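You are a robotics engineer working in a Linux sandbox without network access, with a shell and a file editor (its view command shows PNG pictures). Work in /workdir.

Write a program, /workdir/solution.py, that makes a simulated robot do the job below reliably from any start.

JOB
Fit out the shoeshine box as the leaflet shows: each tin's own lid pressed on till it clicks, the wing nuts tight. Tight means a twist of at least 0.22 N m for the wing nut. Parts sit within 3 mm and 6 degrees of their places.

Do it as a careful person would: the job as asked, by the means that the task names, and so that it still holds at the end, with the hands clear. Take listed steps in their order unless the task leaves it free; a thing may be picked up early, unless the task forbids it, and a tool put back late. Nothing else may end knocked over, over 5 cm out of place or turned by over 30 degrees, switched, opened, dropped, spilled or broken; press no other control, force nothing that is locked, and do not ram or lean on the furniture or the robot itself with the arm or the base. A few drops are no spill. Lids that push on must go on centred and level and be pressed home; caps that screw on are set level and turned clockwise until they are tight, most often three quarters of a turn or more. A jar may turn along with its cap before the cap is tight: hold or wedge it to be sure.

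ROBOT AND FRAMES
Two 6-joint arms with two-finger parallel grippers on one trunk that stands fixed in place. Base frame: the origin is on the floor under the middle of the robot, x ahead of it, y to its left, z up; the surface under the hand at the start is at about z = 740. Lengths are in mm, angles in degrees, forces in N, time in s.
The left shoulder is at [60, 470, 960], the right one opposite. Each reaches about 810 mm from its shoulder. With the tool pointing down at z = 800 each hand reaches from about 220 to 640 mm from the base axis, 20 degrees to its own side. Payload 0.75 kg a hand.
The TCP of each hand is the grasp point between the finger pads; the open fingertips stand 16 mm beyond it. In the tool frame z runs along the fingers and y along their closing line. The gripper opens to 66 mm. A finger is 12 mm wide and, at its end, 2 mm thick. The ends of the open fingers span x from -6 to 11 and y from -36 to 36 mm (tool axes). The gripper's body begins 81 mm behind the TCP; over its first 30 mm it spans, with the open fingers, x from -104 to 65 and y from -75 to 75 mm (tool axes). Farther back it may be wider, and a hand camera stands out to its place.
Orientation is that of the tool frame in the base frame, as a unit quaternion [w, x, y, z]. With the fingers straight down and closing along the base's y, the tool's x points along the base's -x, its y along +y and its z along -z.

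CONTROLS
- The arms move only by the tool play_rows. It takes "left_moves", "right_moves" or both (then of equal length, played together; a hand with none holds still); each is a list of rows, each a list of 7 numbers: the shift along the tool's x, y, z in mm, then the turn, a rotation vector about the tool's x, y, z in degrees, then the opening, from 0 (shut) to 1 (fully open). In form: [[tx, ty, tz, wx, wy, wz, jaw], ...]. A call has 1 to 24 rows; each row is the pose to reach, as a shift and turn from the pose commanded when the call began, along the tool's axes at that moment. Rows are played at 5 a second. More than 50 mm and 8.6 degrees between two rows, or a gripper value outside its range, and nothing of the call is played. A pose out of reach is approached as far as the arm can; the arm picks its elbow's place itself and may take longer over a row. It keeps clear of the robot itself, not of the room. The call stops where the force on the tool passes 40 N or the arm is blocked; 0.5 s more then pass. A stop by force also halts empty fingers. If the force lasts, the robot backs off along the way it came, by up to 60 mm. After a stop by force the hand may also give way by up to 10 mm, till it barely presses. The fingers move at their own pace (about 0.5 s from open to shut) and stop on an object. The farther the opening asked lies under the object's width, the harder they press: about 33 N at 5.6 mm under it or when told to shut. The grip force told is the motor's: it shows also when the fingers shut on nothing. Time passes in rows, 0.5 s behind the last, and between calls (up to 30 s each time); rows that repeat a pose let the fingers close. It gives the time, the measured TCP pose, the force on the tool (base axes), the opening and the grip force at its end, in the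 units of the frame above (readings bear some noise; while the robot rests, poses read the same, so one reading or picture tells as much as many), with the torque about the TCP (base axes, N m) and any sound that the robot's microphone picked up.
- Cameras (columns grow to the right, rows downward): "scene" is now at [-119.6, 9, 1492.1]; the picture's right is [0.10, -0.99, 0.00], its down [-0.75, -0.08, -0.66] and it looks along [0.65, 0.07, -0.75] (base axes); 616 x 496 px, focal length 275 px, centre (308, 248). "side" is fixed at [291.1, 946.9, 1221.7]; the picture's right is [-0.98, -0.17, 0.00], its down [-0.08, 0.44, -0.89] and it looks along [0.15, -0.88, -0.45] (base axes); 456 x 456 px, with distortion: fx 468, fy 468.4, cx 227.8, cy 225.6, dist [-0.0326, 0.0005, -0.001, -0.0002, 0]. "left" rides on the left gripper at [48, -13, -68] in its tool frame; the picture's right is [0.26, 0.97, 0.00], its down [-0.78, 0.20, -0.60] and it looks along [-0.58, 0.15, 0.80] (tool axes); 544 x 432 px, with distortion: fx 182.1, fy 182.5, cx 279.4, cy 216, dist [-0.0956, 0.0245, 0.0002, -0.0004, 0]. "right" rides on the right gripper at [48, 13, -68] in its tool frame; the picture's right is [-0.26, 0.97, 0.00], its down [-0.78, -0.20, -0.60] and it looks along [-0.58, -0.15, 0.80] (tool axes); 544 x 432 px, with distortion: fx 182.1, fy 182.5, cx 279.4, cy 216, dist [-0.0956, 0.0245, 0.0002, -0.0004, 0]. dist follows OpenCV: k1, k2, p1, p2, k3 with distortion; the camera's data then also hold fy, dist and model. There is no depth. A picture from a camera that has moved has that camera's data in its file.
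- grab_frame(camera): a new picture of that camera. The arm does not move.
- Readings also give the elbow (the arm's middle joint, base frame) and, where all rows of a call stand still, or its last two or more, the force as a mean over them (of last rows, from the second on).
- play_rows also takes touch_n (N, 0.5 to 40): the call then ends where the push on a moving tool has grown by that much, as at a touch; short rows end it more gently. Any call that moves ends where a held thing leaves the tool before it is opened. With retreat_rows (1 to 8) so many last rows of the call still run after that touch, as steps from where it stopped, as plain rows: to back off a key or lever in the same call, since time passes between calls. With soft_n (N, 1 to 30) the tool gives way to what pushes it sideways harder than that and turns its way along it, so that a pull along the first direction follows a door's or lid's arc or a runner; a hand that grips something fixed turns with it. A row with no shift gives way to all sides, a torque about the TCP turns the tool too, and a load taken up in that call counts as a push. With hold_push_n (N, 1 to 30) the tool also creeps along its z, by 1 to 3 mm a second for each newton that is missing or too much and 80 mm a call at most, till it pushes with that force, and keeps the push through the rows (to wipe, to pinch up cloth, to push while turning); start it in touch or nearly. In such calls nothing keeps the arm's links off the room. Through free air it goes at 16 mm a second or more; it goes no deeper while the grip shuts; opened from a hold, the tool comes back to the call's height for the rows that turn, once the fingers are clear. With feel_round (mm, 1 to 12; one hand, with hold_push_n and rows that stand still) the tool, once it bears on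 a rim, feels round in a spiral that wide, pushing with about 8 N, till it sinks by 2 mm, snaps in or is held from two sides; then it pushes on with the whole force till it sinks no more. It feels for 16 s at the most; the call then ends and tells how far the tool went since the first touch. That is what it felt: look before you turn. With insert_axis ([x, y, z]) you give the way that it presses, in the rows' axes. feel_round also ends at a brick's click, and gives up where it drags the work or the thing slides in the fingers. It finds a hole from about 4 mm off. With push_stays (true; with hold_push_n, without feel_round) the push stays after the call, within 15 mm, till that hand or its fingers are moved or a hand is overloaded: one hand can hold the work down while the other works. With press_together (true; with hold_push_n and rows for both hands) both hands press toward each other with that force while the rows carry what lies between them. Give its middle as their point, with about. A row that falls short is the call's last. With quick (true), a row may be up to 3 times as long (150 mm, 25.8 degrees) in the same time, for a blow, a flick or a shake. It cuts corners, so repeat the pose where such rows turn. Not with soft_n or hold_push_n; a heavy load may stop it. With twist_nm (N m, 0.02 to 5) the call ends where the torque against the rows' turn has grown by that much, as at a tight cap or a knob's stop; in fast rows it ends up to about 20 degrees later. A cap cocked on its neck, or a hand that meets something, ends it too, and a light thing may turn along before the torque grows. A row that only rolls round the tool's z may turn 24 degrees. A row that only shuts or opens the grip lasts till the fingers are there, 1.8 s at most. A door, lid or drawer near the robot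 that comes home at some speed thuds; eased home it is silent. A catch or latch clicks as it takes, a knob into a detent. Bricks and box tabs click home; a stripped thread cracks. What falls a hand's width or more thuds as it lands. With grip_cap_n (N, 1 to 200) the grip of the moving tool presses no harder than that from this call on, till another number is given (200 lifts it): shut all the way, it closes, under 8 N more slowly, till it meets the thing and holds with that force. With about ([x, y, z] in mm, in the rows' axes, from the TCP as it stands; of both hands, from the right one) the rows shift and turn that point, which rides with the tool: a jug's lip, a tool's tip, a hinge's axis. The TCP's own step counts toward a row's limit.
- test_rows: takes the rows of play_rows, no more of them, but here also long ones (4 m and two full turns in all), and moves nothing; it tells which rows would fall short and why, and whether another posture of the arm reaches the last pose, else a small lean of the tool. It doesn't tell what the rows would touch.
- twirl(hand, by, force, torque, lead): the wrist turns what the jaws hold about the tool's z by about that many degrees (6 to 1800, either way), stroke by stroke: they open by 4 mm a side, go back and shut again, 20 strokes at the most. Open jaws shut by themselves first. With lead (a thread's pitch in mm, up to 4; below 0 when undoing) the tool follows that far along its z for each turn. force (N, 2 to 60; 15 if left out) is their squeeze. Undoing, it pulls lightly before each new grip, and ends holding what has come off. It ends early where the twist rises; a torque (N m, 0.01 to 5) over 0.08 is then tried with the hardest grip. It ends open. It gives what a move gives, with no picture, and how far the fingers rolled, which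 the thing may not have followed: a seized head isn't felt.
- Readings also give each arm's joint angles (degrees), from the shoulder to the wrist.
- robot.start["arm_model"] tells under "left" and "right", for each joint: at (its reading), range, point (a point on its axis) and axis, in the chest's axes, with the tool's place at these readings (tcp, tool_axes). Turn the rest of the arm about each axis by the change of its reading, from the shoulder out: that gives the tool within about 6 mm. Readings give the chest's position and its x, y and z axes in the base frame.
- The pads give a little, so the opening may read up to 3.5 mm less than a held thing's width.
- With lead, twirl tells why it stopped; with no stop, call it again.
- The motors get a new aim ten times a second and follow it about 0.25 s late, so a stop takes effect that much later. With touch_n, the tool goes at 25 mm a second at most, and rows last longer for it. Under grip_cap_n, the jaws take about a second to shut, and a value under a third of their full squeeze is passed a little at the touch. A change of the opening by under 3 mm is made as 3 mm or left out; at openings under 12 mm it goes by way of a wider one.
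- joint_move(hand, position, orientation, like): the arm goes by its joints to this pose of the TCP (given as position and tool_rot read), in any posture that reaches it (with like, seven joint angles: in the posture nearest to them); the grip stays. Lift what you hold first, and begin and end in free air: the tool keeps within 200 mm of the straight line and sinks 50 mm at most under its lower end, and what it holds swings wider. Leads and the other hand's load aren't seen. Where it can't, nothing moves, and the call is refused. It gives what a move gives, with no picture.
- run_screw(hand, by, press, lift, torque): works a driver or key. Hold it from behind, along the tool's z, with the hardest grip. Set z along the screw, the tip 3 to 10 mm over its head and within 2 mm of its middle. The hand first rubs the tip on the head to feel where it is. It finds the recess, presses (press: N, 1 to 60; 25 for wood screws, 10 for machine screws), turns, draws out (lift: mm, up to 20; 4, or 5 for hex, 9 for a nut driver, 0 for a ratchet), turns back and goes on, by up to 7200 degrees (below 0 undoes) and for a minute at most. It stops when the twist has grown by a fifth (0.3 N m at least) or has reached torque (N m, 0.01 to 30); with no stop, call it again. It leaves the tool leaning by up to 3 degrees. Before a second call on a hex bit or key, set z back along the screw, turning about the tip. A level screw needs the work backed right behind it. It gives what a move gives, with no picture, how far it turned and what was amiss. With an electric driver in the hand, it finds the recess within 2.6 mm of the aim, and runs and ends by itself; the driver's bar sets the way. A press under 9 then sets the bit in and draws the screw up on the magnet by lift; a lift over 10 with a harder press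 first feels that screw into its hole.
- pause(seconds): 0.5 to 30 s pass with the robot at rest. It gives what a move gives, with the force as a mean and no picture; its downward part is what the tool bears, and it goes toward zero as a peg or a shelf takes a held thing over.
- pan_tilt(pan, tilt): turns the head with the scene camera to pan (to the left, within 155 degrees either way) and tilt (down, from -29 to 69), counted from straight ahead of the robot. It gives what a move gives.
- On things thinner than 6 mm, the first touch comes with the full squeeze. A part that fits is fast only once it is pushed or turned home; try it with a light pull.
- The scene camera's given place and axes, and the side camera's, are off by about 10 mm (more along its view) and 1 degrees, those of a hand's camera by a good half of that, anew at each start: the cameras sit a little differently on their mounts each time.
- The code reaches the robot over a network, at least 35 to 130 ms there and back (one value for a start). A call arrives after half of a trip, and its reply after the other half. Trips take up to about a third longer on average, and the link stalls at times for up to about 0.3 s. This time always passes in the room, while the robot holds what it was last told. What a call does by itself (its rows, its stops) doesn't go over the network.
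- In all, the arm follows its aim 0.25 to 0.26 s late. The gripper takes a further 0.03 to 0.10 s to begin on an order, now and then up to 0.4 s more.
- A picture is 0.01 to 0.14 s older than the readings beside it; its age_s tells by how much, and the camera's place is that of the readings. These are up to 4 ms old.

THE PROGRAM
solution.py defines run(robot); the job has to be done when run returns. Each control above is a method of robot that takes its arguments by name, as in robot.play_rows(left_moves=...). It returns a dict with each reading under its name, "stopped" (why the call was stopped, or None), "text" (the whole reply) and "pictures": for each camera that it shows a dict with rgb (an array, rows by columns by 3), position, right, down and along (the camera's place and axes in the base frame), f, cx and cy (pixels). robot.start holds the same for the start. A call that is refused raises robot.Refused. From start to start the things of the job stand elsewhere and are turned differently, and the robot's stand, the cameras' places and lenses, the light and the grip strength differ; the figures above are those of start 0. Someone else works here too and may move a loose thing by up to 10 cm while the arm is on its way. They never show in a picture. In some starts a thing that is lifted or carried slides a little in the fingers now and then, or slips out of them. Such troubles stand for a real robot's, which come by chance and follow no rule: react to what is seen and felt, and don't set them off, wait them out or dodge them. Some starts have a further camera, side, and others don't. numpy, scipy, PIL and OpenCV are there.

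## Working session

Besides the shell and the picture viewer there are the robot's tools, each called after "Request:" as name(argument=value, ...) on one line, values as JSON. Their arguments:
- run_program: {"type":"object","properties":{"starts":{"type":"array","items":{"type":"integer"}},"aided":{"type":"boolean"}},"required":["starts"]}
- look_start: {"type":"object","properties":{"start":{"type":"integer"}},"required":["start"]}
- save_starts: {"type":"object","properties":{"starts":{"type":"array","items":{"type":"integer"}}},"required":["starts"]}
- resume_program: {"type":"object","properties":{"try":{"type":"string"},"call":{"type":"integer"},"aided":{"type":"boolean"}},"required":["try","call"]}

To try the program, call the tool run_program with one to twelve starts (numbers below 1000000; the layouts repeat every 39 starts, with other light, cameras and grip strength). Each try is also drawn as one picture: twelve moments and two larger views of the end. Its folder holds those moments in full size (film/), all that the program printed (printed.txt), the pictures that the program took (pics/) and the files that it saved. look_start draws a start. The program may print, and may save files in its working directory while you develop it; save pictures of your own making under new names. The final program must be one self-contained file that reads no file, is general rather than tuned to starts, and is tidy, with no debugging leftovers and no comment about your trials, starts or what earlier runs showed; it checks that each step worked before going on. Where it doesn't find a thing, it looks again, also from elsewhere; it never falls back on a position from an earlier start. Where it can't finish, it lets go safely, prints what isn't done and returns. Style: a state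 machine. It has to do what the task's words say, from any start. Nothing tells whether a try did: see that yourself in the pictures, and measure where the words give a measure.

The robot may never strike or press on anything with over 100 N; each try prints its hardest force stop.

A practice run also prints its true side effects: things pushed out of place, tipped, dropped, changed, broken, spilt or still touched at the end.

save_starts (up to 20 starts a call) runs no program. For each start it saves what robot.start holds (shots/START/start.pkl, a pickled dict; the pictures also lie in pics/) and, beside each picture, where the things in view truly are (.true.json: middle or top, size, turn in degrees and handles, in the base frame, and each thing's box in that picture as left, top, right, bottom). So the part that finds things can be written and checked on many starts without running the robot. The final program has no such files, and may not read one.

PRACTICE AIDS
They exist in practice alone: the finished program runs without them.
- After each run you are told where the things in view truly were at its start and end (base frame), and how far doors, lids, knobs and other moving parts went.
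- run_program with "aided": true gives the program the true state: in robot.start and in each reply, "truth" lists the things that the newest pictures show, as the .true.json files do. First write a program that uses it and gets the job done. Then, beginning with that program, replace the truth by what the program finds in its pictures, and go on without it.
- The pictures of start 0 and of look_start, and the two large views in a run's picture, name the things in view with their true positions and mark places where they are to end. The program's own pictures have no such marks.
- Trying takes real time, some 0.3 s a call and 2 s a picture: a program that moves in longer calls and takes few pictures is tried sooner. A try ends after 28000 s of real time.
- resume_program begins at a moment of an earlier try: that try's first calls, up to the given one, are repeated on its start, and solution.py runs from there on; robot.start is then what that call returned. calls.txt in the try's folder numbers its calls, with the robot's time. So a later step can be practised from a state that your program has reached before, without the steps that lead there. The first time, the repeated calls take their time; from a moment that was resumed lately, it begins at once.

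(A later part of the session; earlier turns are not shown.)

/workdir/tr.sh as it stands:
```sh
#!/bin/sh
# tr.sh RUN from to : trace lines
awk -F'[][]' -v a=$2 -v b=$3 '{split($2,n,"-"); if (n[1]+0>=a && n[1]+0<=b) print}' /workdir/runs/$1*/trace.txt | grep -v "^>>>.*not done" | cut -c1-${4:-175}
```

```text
truly, at the end (base frame, mm): shoeshine box middle [423.0, 53.0, 815.0], turned -88.0 degrees; long divider middle [424.0, 53.0, 770.0], turned 92.0 degrees; short divider middle [422.0, 100.0, 770.0], turned 2.0 degrees; short divider middle [426.0, 6.0, 770.0], turned 2.0 degrees; small black polish tin middle [380.0, 145.0, 756.0], turned -137.0 degrees; small brown polish tin middle [385.0, 51.0, 756.0], turned 28.0 degrees; small neutral polish tin middle [388.0, -45.0, 756.0], turned -83.0 degrees; blue-capped bottle middle [459.0, 148.0, 789.0], turned 118.0 degrees; red-capped bottle middle [466.0, -41.0, 789.0], turned 61.0 degrees; round dauber middle [460.0, 76.0, 787.0], turned 172.0 degrees; round dauber middle [463.0, 34.0, 787.0], turned 145.0 degrees; footrest bar middle [423.0, 54.0, 870.0], turned -87.0 degrees; rubber-topped foot pad middle [439.0, -375.0, 760.0], turned 141.0 degrees; black tin lid middle [380.0, 145.0, 764.0], turned -45.0 degrees; brown tin lid middle [385.0, 51.0, 764.0], turned -170.0 degrees; neutral tin lid middle [388.0, -45.0, 764.0], turned -132.0 degrees
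[548] INSERT: the dauber does not go in
[653] not verified
Traceback (most recent call last):
  File "solution.py", line 2711, in run
    try: main(Rec(robot))
         ~~~~^^^^^^^^^^^^
  File "solution.py", line 2793, in main
    def main(robot): Job(robot).run()
                     ~~~~~~~~~~~~~~^^
  File "solution.py", line 2422, in run
    self.state = self.advance()
                 ~~~~~~~~~~~~^^
  File "solution.py", line 2749, in _adv
    n=BASE[0]+len(LOG)-1; r=_advance(self); x=''
                            ~~~~~~~~^^^^^^
  File "solution.py", line 2426, in advance
    return getattr(self, self.state.name.lower())()
           ~~~~~~~~~~~~~~~~~~~~~~~~~~~~~~~~~~~~~~^^
  File "solution.py", line 2631, in screw
    self.hands.screw(self.task.thing)
    ~~~~~~~~~~~~~~~~^^^^^^^^^^^^^^^^^
  File "solution.py", line 2287, in screw
    tight = bool(reply["stopped"]) and self.tighten(arm, float(np.median(idle or [0.12])))
                                       ~~~~~~~~~~~~^^^^^^^^^^^^^^^^^^^^^^^^^^^^^^^^^^^^^^^
  File "solution.py", line 2784, in _tg
    t0,q0=arm.twist,arm.q[5]; r=_tighten(self,arm,idle); say('  tighten idle %.2f from %.2f to %.2f in %.0f deg'%(idle,t0,arm.twist,arm.q[5]-q0),r); return r
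                                ~~~~~~~~^^^^^^^^^^^^^^^
TypeError: Hands.tighten() takes 2 positional arguments but 3 were given
[878] calls 879 real 1168 cpu 89

start 128: the program ran to its end; ended at 503 s after 317 calls; force stops 0; side effects: none; picture: runs/035_start128/film.png
truly, at the start (base frame, mm): shoeshine box middle [523.0, 55.0, 815.0], turned -96.0 degrees; long divider middle [461.0, -152.0, 764.0], turned -3.0 degrees; short divider middle [459.0, -194.0, 764.0], turned -3.0 degrees; short divider middle [456.0, -236.0, 764.0], turned -3.0 degrees; small black polish tin middle [458.0, 389.0, 751.0], turned -120.0 degrees; small brown polish tin middle [319.0, 474.0, 751.0], turned 88.0 degrees; small neutral polish tin middle [430.0, 274.0, 751.0], turned -84.0 degrees; blue-capped bottle middle [609.0, 269.0, 784.0], turned 132.0 degrees; red-capped bottle middle [499.0, 303.0, 784.0], turned 98.0 degrees; round dauber middle [596.0, -246.0, 782.0], turned -56.0 degrees; round dauber middle [487.0, -412.0, 782.0], turned 0.0 degrees; footrest bar middle [301.0, 226.0, 748.0], turned 103.0 degrees; rubber-topped foot pad middle [383.0, -412.0, 756.0], turned 50.0 degrees; black tin lid middle [504.0, 562.0, 745.0], turned 89.0 degrees; brown tin lid middle [611.0, 354.0, 745.0], turned 32.0 degrees; neutral tin lid middle [659.0, 483.0, 745.0], turned 110.0 degrees
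truly, at the end (base frame, mm): shoeshine box middle [407.0, 91.0, 815.0], turned -96.0 degrees; long divider middle [408.0, 91.0, 770.0], turned -96.0 degrees; short divider middle [413.0, 137.0, 770.0], turned -6.0 degrees; short divider middle [456.0, -237.0, 764.0], turned -3.0 degrees; small black polish tin middle [458.0, 389.0, 751.0], turned -120.0 degrees; small brown polish tin middle [319.0, 474.0, 751.0], turned 88.0 degrees; small neutral polish tin middle [391.0, 315.0, 751.0], turned -84.0 degrees; blue-capped bottle middle [609.0, 269.0, 784.0], turned 132.0 degrees; red-capped bottle middle [499.0, 303.0, 784.0], turned 98.0 degrees; round dauber middle [596.0, -246.0, 782.0], turned -56.0 degrees; round dauber middle [487.0, -412.0, 782.0], turned 0.0 degrees; footrest bar middle [272.0, 255.0, 748.0], turned 89.0 degrees; rubber-topped foot pad middle [383.0, -412.0, 756.0], turned 50.0 degrees; black tin lid middle [504.0, 562.0, 745.0], turned 89.0 degrees; brown tin lid middle [611.0, 354.0, 745.0], turned 32.0 degrees; neutral tin lid middle [659.0, 483.0, 745.0], turned 110.0 degrees
[197] CHECK: the short divider does not sit right
[226] CHECK: the short divider does not sit right
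[256] CHECK: the short divider does not sit right
[284] CHECK: the short divider does not sit right
[313] CHECK: the short divider does not sit right
[317] not done: short, short, black tin, brown tin, neutral tin, black lid, brown lid, neutral lid, blue bottle, dauber, dauber, red bottle, bar, nut, nut, pad
[317] calls 318 real 560 cpu 64
```

```bash
cd /workdir
sed -i 's/r=_tighten(self,arm,idle)/r=_tighten(arm,idle)/' exp/dbg.py; ./tr.sh 035_start128 172 197; ./tr.sh 035_start123 84 98;  ./tr.sh 035_start117 128 142; ./tr.sh 035_start122 100 115; ./tr.sh 035_start126 130 143
```

```text
[174]   look box 0.72/400 bar - short 0.88/66 d (0.1 -0.0 0.1 0.0 -0.0 -0.0)  w18.0
[176]   look short 0.91/66 d (0.1 0.0 0.0 0.0 -0.1 -0.0)  w18.0
[182]   look short 0.82/27 d (-0.3 1.1 0.6 0.1 0.2 0.2)  w2.7
== [174-182] t304 cpu0 PICK -> INSERT 
[184]   look box 0.74/320 short 0.92/27 d (0.1 -0.0 0.1 0.1 0.2 -0.0) seat (-1.4 -1.2 57.5) tilt 0.1 w2.7
[186]   look box 0.75/275 short 0.93/27 d (0.1 0.0 0.3 0.0 -0.1 0.1) seat (1.0 -0.3 44.9) tilt 0.1 w2.7
[188]   look box 0.76/251 short 0.92/27 d (-0.0 -0.0 0.1 0.0 -0.1 -0.0) seat (0.4 0.3 36.3) tilt 0.2 w2.7
[191]   look box 0.76/228 short 0.90/27 d (-0.3 0.0 0.1 0.1 0.2 0.1) seat (-0.5 -0.1 22.2) tilt 0.2 w2.7
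[193]   look box 0.77/191 short 0.96/22 d (0.0 0.1 0.1 0.2 -0.0 0.1) seat (0.1 -0.1 1.1) tilt 0.2 w2.7
[197]   look box 0.77/333 d (-0.2 0.0 0.0 -0.0 -0.0 -0.0)  w17.7
[197]   verify short ['0.77/333', '0.76/66', '0.93/75W'] d (0.1 1.7 3.2 3.2 -0.8 -0.4)
== [182-197] t324 cpu2 INSERT -> CHECK (1.7 3.2 3.3) true in box (-47.2 -0.1 12.0) tilt 0
== [197-197] t324 cpu0 CHECK -> RECOVER 
== [197-199] t328 cpu0 RECOVER -> LOOK_OVER 
[84]   look box 0.80/548 short 0.93/43 d (0.2 0.0 0.3 -0.0 -0.4 -0.1) seat (-2.3 1.5 57.0) tilt 0.4 w2.9
[86]   look box 0.80/495 short 0.90/43 d (0.1 0.1 0.2 0.1 -0.1 -0.0) seat (0.6 -0.8 42.6) tilt 0.6 w2.9
[88]   look box 0.81/465 short 0.93/43 d (0.0 0.0 0.2 0.0 -0.0 0.0) seat (1.7 -0.6 36.6) tilt 0.4 w2.9
[92]   look box 0.80/419 short 0.91/41 d (0.2 -0.0 0.4 -0.0 0.7 0.1) seat (0.6 0.0 25.6) tilt 0.8 w2.9
[94]   look box 0.79/327 short 0.93/37 d (-0.1 -0.1 0.4 -0.2 0.4 0.2) seat (0.4 -0.3 2.6) tilt 1.5 w2.9
[98]   look box 0.79/501 d (-0.0 0.1 -0.0 -0.0 -0.0 0.0)  w17.8
[98]   verify short ['0.79/501', '0.75/72', '0.95/74W'] d (2.1 -3.1 2.3 -4.5 0.7 -0.1)
== [98-98] t176 cpu0 CHECK -> RECOVER 
== [98-100] t179 cpu0 RECOVER -> LOOK_OVER 
[129]   look box 0.75/304 long 0.87/40 d (0.1 0.0 0.2 0.0 0.3 -0.0) seat (1.0 -3.0 41.7) tilt 0.3 w2.6
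[131]   look box 0.75/305 long 0.90/39 d (0.1 0.0 0.2 -0.0 -0.2 -0.0) seat (-0.2 1.2 37.4) tilt 0.0 w2.6
[136]   look box 0.77/273 long 0.85/38 d (0.0 -0.0 0.2 -0.1 0.1 0.0) seat (1.2 -0.7 23.1) tilt 0.0 w2.6
[138]   look box 0.77/237 long 0.91/37 d (-0.0 0.0 0.3 -0.1 0.1 0.1) seat (-0.0 -0.3 2.1) tilt 0.6 w2.6
[142]   look box 0.75/366 d (0.8 -0.1 0.0 -0.0 0.0 -0.0)  w17.8
[142]   verify long ['0.75/366', '0.72/113', '0.83/113W'] d (-1.7 -1.6 2.5 -2.5 -1.9 0.2)
== [142-142] t238 cpu0 CHECK -> RECOVER 
== [142-144] t241 cpu0 RECOVER -> LOOK_OVER 
[101]   look box 0.78/371 long 0.84/42 d (-0.4 0.0 0.2 -0.1 0.1 -0.0) seat (-0.6 0.3 38.3) tilt 0.3 w3.2
[109]   look box 0.74/375 long 0.85/41 d (0.0 -0.0 0.0 -0.0 -0.2 0.0) seat (0.1 -0.2 22.1) tilt 0.2 w3.2
[111]   look box 0.75/319 long 0.90/41 d (-0.2 0.0 0.1 -0.0 0.0 0.2) seat (-0.5 0.4 0.3) tilt 0.5 w3.2
[115]   look box 0.77/419 d (-0.1 -0.0 0.0 -0.0 -0.0 -0.0)  w18.0
[115]   verify long ['0.77/419', '0.72/85', '0.91/88W'] d (-6.2 -5.9 0.9 -8.8 -1.0 0.1)
== [115-115] t201 cpu0 CHECK -> RECOVER 
== [115-117] t204 cpu0 RECOVER -> LOOK_OVER 
[130]   look box 0.83/466 short 0.91/51 d (0.0 0.0 0.1 -0.0 -0.1 0.0) seat (-1.0 0.9 35.8) tilt 0.4 w2.9
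[137]   look box 0.82/443 short 0.88/48 d (0.1 -0.1 0.1 -0.2 0.1 0.1) seat (-0.6 0.0 25.6) tilt 0.3 w2.8
[139]   look box 0.81/343 short 0.93/41 d (-0.0 -0.0 0.1 -0.2 -0.4 -0.1) seat (-1.0 -0.6 2.0) tilt 0.4 w2.8
[143]   look box 0.83/497 d (0.0 -0.2 0.0 0.0 -0.0 -0.1)  w17.8
[143]   verify short ['0.83/497', '0.89/70', '0.99/66W'] d (-0.8 -3.4 0.6 -4.7 -0.8 -0.1)
== [143-143] t252 cpu0 CHECK -> RECOVER 
== [143-145] t256 cpu0 RECOVER -> LOOK_OVER 
```

```bash
cd /workdir && ls && wc -l src/*.py exp/dbg.py exp/full.py
```

```text
__pycache__
build.sh
dev.py
exp
pics
py
runs
shots
solution.py
src
src_bak7
src_bak8
src_bak9
start0
tmp
tr.sh
   165 src/a_geo.py
   313 src/b_vision.py
    82 src/c_filter.py
   255 src/d_shapes.py
   208 src/d_skins.py
   351 src/e_cell.py
   208 src/f_plan.py
   163 src/g_find.py
   251 src/h_layout.py
   349 src/i_hands.py
   310 src/j_job.py
    78 src/z_dev.py
    59 exp/dbg.py
     1 exp/full.py
  2793 total
```

```bash
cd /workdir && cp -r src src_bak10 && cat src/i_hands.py
```

```text
# ---------------------------------------------------------------- what the hands do

PARK = {hand: pose((250, -side * 520, 1080), DOWN) for hand, side in SIDE.items()}
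ENTRY = {"long": 32, "short": 32, "tin": 7, "lid": 8, "bottle": 7, "dauber": 7, "bar": 28, "nut": 12, "pad": 12}
FEEL_PUSH = {"tin": 4, "bottle": 4, "bar": 6, "nut": 3, "pad": 6}
PECKS = [(0, 0), (0, 0)] + [(r * math.cos(2.4 * k), r * math.sin(2.4 * k)) for k, r in enumerate(np.linspace(0.6, 1.6, 10))]
LID_TOP, PRESS_FORCES, NUDGE_FORCE = 10.4, (8, 16, 24, 30, 36), 5.0
THREAD_START, FIRM, TIGHT = 6.0, 0.3, 0.42


class Hands:
    """The moves of the job. Each checks that it worked and raises Trouble if it did not."""

    def __init__(self, cell, planner, finder, layout):
        self.cell, self.planner, self.finder, self.layout = cell, planner, finder, layout
        self.box, self.bar = cell.first("box"), cell.first("bar")

    def park(self, but=None):
        for arm in sorted(self.cell.arms.values(), key=lambda arm: -arm.T[2, 3]):
            if arm is not but and norm(unstep(inv(PARK[arm.hand]) @ arm.read)) > 40:
                self.planner.travel(arm, arm.tool_at(joints_for(arm.hand, PARK[arm.hand])))

    def retreat(self, arm, height=45):
        """Draw a hand up and away from whatever it touches."""
        ways = (lifted(arm.T, height), lifted(arm.T, height / 2), arm.T @ pose((0, 0, -height)))
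        path = next(filter(None, (arm.line(T, 8) for T in ways)), None)
        if path:
            arm.follow(path)

    @staticmethod
    def check_hold(arm, grasp):
        if not max(grasp.width - 4, 1.2) < arm.width < grasp.width + 2.5:
            raise Trouble(f"the {arm.hand} hand has no proper hold")

    def near(self, thing):
        """The large things that help to place a hand near a thing."""
        return [t for t in (self.box, self.bar) if t is not thing and t.known and not isinstance(t.parent, Arm)
                and norm((t.T - thing.T)[:3, 3]) < 330]

    def watch(self, arm, thing):
        """Look at a thing at the box; the box has to show where it is expected."""
        if self.box not in self.cell.look(arm, self.box, *[self.bar] * (self.bar.seated and thing is not self.bar), thing)[1]:
            raise Trouble("the box is not where it was")

    @staticmethod
    def above(thing, hold, height):
        """The tool's pose over a grasp, with its fingertips so high above the thing."""
        tool = thing.T @ hold
        return lifted(tool, at(thing.T, thing.shape.points)[:, 2].max() - at(tool, PINCH)[2] + height)

    def approach(self, plan, thing):
        """Bring the open hand over a thing and look at it. Tells whether the plan's grasp still fits."""
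        arm, hold, expected = plan.arm, plan.pick.twin @ plan.grasp.tool, thing.T
        self.planner.travel(arm, self.above(thing, hold, 28), plan.grasp.wide)
        view, shown = self.cell.look(arm, *self.near(thing), thing)
        if thing not in shown and not thing.parent and not self.finder.confirm(thing, view):
            raise Trouble(f"the {thing.name} is not where it was")
        q, obstacles = arm.joints(thing.T @ hold), self.planner.obstacles(arm, [thing])
        return (norm((thing.T - expected)[:3, 3]) < 20 and q is not None
                and self.planner.clearance(arm, q, plan.grasp.wide, obstacles, 1) > 0)

    def pick(self, plan, thing):
        arm, hold = plan.arm, plan.pick.twin @ plan.grasp.tool
        arm.go(self.above(thing, hold, 9), 10)
        self.cell.look(arm, thing)
        arm.settle(self.above(thing, hold, 8), 2.0)
        arm.go(thing.T @ hold, 7)
        arm.settle(thing.T @ hold, 1.5)
        local = inv(arm.T) @ thing.T @ plan.pick.twin
        arm.grip(*[plan.grasp.width] * (plan.grasp.width > 12), SHUT)
        self.check_hold(arm, plan.grasp)
        lift, thing.seated = ENTRY[thing.kind] + 15 if thing.parent else 30, False
        thing.put(arm, local, 1, 1, 1.5, 2, 2, 1.5)
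        arm.go(raised(arm.T, lift), 5)
        self.check_hold(arm, plan.grasp)
        self.cell.look(arm, thing)

    def stance_for(self, plan, thing):
        """The stance at a plan's goal for the thing as it now lies in the hand."""
        grasp = Grasp(inv(thing.local), plan.grasp.width, 0)
        return self.planner.placing(plan.arm, thing, grasp, plan.goal, 40.0) or plan.place

    def let_go(self, plan, thing, parent):
        """Unload the arm, open the fingers as far as there is room, and draw them up."""
        arm, grasp = plan.arm, plan.grasp
        obstacles = self.planner.obstacles(arm)
        openings = np.linspace(grasp.wide, grasp.loose, 5)
        arm.grip(SHUT)
        thing.hand_to(parent, 0.5, 0.5, 1, 1, 1, 0.5)
        arm.grip(next((o for o in openings if self.planner.clearance(arm, arm.q, o, obstacles, 2) > 1.5), grasp.loose))
        self.retreat(arm, 45)

    def set_down(self, plan, thing):
        """Stand the held thing on the table or on the bar."""
        arm = plan.arm
        place = plan.goal.T @ self.stance_for(plan, thing).twin
        self.planner.travel(arm, raised(place, 30) @ inv(thing.local))
        self.check_hold(arm, plan.grasp)
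        self.cell.look(arm, *self.near(thing), thing)
        arm.go(raised(place, 6) @ inv(thing.local), 6)
        self.cell.look(arm, thing)
        arm.go(raised(place, -1.5) @ inv(thing.local), 2, free=False)
        self.check_hold(arm, plan.grasp)
        self.let_go(plan, thing, None)
        thing.put(None, flat(*thing.T[:2, 3], place[2, 3], yaw_of(thing.T)), self.finder.doubt(thing))
        self.cell.look(arm, thing)

    def hover(self, plan, thing, seat):
        """Bring the held thing just over its seat in the box, looking at both as it comes nearer."""
        arm, entry = plan.arm, ENTRY[thing.kind]

        def aim(height, swing=0):
            return self.box.T @ raised(seat, height) @ flat(0, 0, 0, swing) @ inv(thing.local)

        def room(swing):
            q = arm.joints(aim(entry + 24, swing))
            return -99 if q is None else self.planner.clearance(arm, q, arm.width, self.planner.obstacles(arm), 9, thing) - strain(q)

        swing = max((20, -20, 15, -15, 25, -25), key=room) if thing.kind == "long" else 0
        self.planner.travel(arm, aim(max(entry + 24, 45), swing))
        for height, swing in [(entry + 14, swing)] * bool(swing) + [(entry + 12, 0), (entry + 4, 0)]:
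            self.check_hold(arm, plan.grasp)
            self.watch(arm, thing)
            arm.go(aim(height, swing), 5)

    def height(self, thing, seat):
        return (inv(self.box.T @ seat) @ thing.T)[2, 3]

    def sink(self, plan, thing, seat, floor):
        """Lower the held thing into its seat down to floor: straight if it goes, else feeling or pecking for it."""
        arm, entry = plan.arm, ENTRY[thing.kind]
        for peck in PECKS[:3] if thing.kind in FEEL_PUSH else PECKS:
            def aim(height):
                return self.box.T @ shifted(seat, (*peck, height)) @ inv(thing.local)
            self.watch(arm, thing)
            arm.settle(aim(max(entry + 2.5, floor)))
            if floor > entry - 3:
                return arm.go(aim(floor), 1.5, free=False)
            for stop in sorted({max(floor, entry - 4.5), floor}, reverse=True):
                arm.go(aim(stop), 1.5 if stop > entry - 8 else 3, free=False)
                if self.height(thing, seat) > stop + 2.5:
                    break
            if self.height(thing, seat) > floor + 2.5 and thing.kind in FEEL_PUSH:
                arm.follow([arm.q] * 2, hold_push_n=FEEL_PUSH[thing.kind], feel_round=3, insert_axis=(-arm.T[2, :3]).tolist())
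            self.check_hold(arm, plan.grasp)
            self.watch(arm, thing)
            if self.height(thing, seat) < floor + 3:
                return None
            arm.go(raised(arm.T, entry + 4 - self.height(thing, seat)), 3)
        raise Trouble(f"the {thing.name} does not go in")

    def slot_in(self, plan, divider, seat):
        """Lower a divider while both its ends sway across their slots; with both of them caught, push it home."""
        arm, entry = plan.arm, ENTRY[divider.kind]

        def aim(height, one=0.0, other=0.0):
            yaw = math.degrees((one - other) / 2 / divider.shape.high[0])
            return self.box.T @ seat @ flat(0, (one + other) / 2, height, yaw) @ inv(divider.local)

        for sway in (1.5, 2.2, 2.2):
            self.watch(arm, divider)
            arm.settle(aim(entry + 3), 0.7)
            path = [arm.joints(aim(entry + 1 - k / 4, sway * math.sin(k / 1.9), sway * math.cos(k / 1.9))) for k in range(36)]
            if any(q is None for q in path):
                break
            arm.follow(path, free=False)
            self.check_hold(arm, plan.grasp)
            self.watch(arm, divider)
            ends = at(inv(self.box.T @ seat) @ divider.T, corners(vec(-1, 1) * divider.shape.high[0], [0], [0]))
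            if ends[:, 2].max() < entry - 1.5:
                arm.go(raised(arm.T, -1.5 - ends[:, 2].mean()), 3, free=False)
                self.watch(arm, divider)
                if self.height(divider, seat) < 4:
                    return
            arm.go(raised(arm.T, entry + 8 - self.height(divider, seat)), 3)
        raise Trouble(f"the {divider.name} does not go in")

    def insert(self, plan, thing):
        stance = self.stance_for(plan, thing)
        seat = plan.goal.local @ stance.twin
        self.hover(plan, thing, seat)
        if thing.kind in DIVIDERS:
            self.slot_in(plan, thing, seat)
        else:
            self.sink(plan, thing, seat, stance.drop)
        self.let_go(plan, thing, self.box)
        return seat

    def verify(self, arm, thing, seat):
        """Measure how a thing has come to lie in the box: in its seat, unless the picture speaks for a higher pose."""
        thing.put(self.box, seat, 0.8, 0.8, 0.3, 0.3, 0.3, 0.3)
        view, shown = self.cell.look(arm, self.box)
        if not shown:
            raise Trouble("the box is not where it was")
        fit = self.cell.measure(view, thing, False)
        with thing.imagined(self.box, raised(seat, 3)):
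            askew = self.cell.measure(view, thing, False, [vec(4, 4, 2, 7, 7, 2 * (thing.kind not in ROUND_KINDS))])
        if askew and askew.good:
            higher = (inv(thing.T) @ view.frame().T @ askew.T)[2, 3] > -0.7
            fit = askew if not fit or askew.score > fit.score + (0.09 if higher else 0.3) else fit
        if fit and fit.good:
            self.cell.take_in(view, thing, fit)
        return bool(fit and fit.good)

    def touch(self, thing, point):
        """Set the shut fingertips of the hand that gets there best on a point of a thing. Gives that arm."""
        stances = [(stance, arm) for arm in self.cell.arms.values() if (stance := self.planner.poke(arm, thing, point))]
        if not stances:
            raise Trouble(f"no fingertip gets at the {thing.name}")
        stance, arm = min(stances, key=lambda pair: pair[0].cost)
        ground = thing.parent or thing
        tool = inv(ground.T) @ stance.tool
        self.park(but=arm)
        self.planner.travel(arm, raised(ground.T @ tool, 40), SHUT)
        self.cell.look(arm, ground)
        arm.go(raised(ground.T @ tool, 6), 7)
        arm.settle(raised(ground.T @ tool, 4), 1.2)
        arm.go(ground.T @ tool, 2, free=False)
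        return arm

    def press(self, lid):
        """Press a lid straight down, harder and harder, till it clicks."""
        arm, known = self.touch(lid, (0, 0, LID_TOP)), len(self.cell.sounds)
        touch = arm.q
        for force in PRESS_FORCES:
            stopped = arm.follow([arm.bearing(touch, -EZ * share * force) for share in (0.85, 1, 1)], free=False)["stopped"]
            if stopped or self.cell.sounds[known:]:
                break
        if not stopped:
            arm.follow([arm.bearing(touch, -EZ * share * force) for share in (0.6, 0.2)], free=False)
        self.retreat(arm)
        return arm

    def nudge(self, thing, way):
        """Draw a thing along way, with a fingertip pressed lightly on its top. Gives the arm that did it."""
        lead = (thing.T[:3, :3].T @ unit(way))[:2] * 6 * (thing.kind in ROUND_KINDS)
        arm = self.touch(thing, np.r_[lead, thing.shape.high[2]])
        path = [arm.q] * 2 + (arm.line(shifted(arm.T, way), max(1.5, norm(way) / 20)) or [])
        arm.follow([arm.bearing(q, -EZ * NUDGE_FORCE) for q in path], free=False)
        self.retreat(arm)
        return arm

    def start_nut(self, plan, nut):
        """Set the held nut on its stud with the wrist wound back, and turn it under a light push."""
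        arm = plan.arm
        seats = [plan.goal.local @ twin for twin in TWINS["tin"]]
        rolls = [(abs(SIDE[arm.hand] * q[5] + 155), k) for k, seat in enumerate(seats)
                 if (q := arm.joints(self.box.T @ seat @ inv(nut.local))) is not None]
        if not rolls:
            raise Trouble("the stud is out of reach")
        seat = seats[min(rolls)[1]]
        self.hover(plan, nut, seat)
        self.sink(plan, nut, seat, THREAD_START)
        while SIDE[arm.hand] * arm.q[5] < 100:
            before = arm.q[5]
            reply = arm.roll(65, 6.5, -nut.local[:3, 2], about=nut.local[:3, 3].tolist(), hold_push_n=3, twist_nm=0.3)
            if reply["stopped"] or abs(arm.q[5] - before) < 30:
                break
        self.check_hold(arm, plan.grasp)
        height = self.height(nut, seat)
        self.let_go(plan, nut, self.box)
        nut.put(self.box, flat(*seat[:2, 3], seat[2, 3] + height, yaw_of(nut.local)), 0.3, 0.3, 1, 0.5, 0.5, 3)
        self.watch(arm, nut)

    def straddle(self, arm, nut):
        """The tool's pose with a finger on either side of a nut's hub, between its wings, the wrist wound back."""
        axis = flat(*nut.T[:3, 3], yaw_of(nut.T))
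        tools = [axis @ pose((0, 0, 22), rz(yaw) @ DOWN) @ pose((-1, 0, 0)) for yaw in (-20, 160)]
        rolls = [(abs(SIDE[arm.hand] * q[5] + 60), k) for k, T in enumerate(tools) if (q := arm.joints(T)) is not None]
        if not rolls:
            raise Trouble("the stud is out of reach")
        return tools[min(rolls)[1]]

    def screw(self, nut):
        """Run a started nut down by its wings, half a turn a stroke, and tighten it."""
        arm = min(self.cell.arms.values(), key=lambda arm: reach(arm, nut.T[:3, 3]))
        self.planner.travel(arm, raised(self.straddle(arm, nut), 24), 50)
        idle = []
        for _ in range(16):
            self.watch(arm, nut)
            tool = self.straddle(arm, nut)
            turn_back = SIDE[arm.hand] * (arm.joints(tool)[5] - arm.q[5])
            if abs(turn_back) > 20:
                arm.roll(turn_back, 20)
            arm.settle(tool, 0.8)
            arm.grip(20)
            begin = arm.q[5]
            reply = arm.roll(min(215, 160 - SIDE[arm.hand] * begin), 10, twist_nm=0.15)
            tight = bool(reply["stopped"]) and self.tighten(arm, float(np.median(idle or [0.12])))
            idle += [] if reply["stopped"] else [arm.twist]
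            turned = SIDE[arm.hand] * (arm.q[5] - begin)
            nut.local = nut.local @ flat(0, 0, -turned / 430, min(0, 35 - turned))
            nut.loosen(0, 0, 0.3, 0, 0, 8)
            arm.roll(-8, 8)
            arm.grip(50)
            if tight:
                self.retreat(arm, 35)
                self.watch(arm, nut)
                return
            arm.roll(8 - turned, 20)
        raise Trouble("the nut does not tighten")

    @staticmethod
    def tighten(arm, idle):
        """Turn on in small steps till the twist is well above that of the wrist alone, or the box turns along."""
        twists = [abs(arm.twist) - abs(idle)]
        while len(twists) < 40 and SIDE[arm.hand] * arm.q[5] < 165:
            if twists[-1] >= TIGHT or len(twists) > 5 and FIRM < twists[-5] > twists[-1] - 0.02:
                return True
            arm.roll(1.0 if twists[-1] > 0.2 else 2.5, 5)
            twists.append(abs(arm.twist) - abs(idle))
        return False

    def pinch_stud(self, arm, x, lean):
        def tool(height):
            return raised(self.layout.stud_tool(arm, self.box.T, x, lean), height)
        self.planner.travel(arm, tool(40), 30)
        self.cell.look(arm, self.box)
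        arm.go(tool(22), 8)
        self.cell.look(arm, self.box)
        arm.go(tool(0), 6)
        arm.settle(tool(0), 1.0)
        arm.grip(SHUT)
        self.check_hold(arm, STUD_GRASP)

    def haul(self, haul):
        """Take the box by its two studs and set it down at its new place."""
        (near, near_x), (far, far_x) = haul.near, haul.far
        leans = self.layout.stud_leans(near, near_x, haul.pull + self.layout.carry(haul.pull[-1], haul.goal))
        self.pinch_stud(near, near_x, leans[0])
        if len(haul.pull) > 1:
            near.follow(self.layout.stud_path(near, near_x, haul.pull, leans), free=False)
            self.box.put(None, haul.pull[-1], 4, 6, 3, 1, 1.5, 2)
            self.check_hold(near, STUD_GRASP)
            self.cell.look(None, self.box)
            self.cell.look(near, self.box)
        poses = [self.box.T] + self.layout.carry(self.box.T, haul.goal)
        far_leans = self.layout.stud_leans(far, far_x, poses)
        self.pinch_stud(far, far_x, far_leans[0])
        leans = self.layout.stud_leans(near, near_x, poses, [leans[len(haul.pull) - 1]])
        self.cell.play({near: (self.layout.stud_path(near, near_x, poses, leans), SHUT),
                        far: (self.layout.stud_path(far, far_x, poses, far_leans), SHUT)}, False)
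        self.box.put(None, haul.goal, 4, 4, FLAT, FLAT, FLAT, 1.5)
        self.cell.play({arm: ([arm.q], 30) for arm in (near, far)}, False)
        for arm in (near, far):
            self.retreat(arm, 40)
            self.cell.look(arm, self.box)
```

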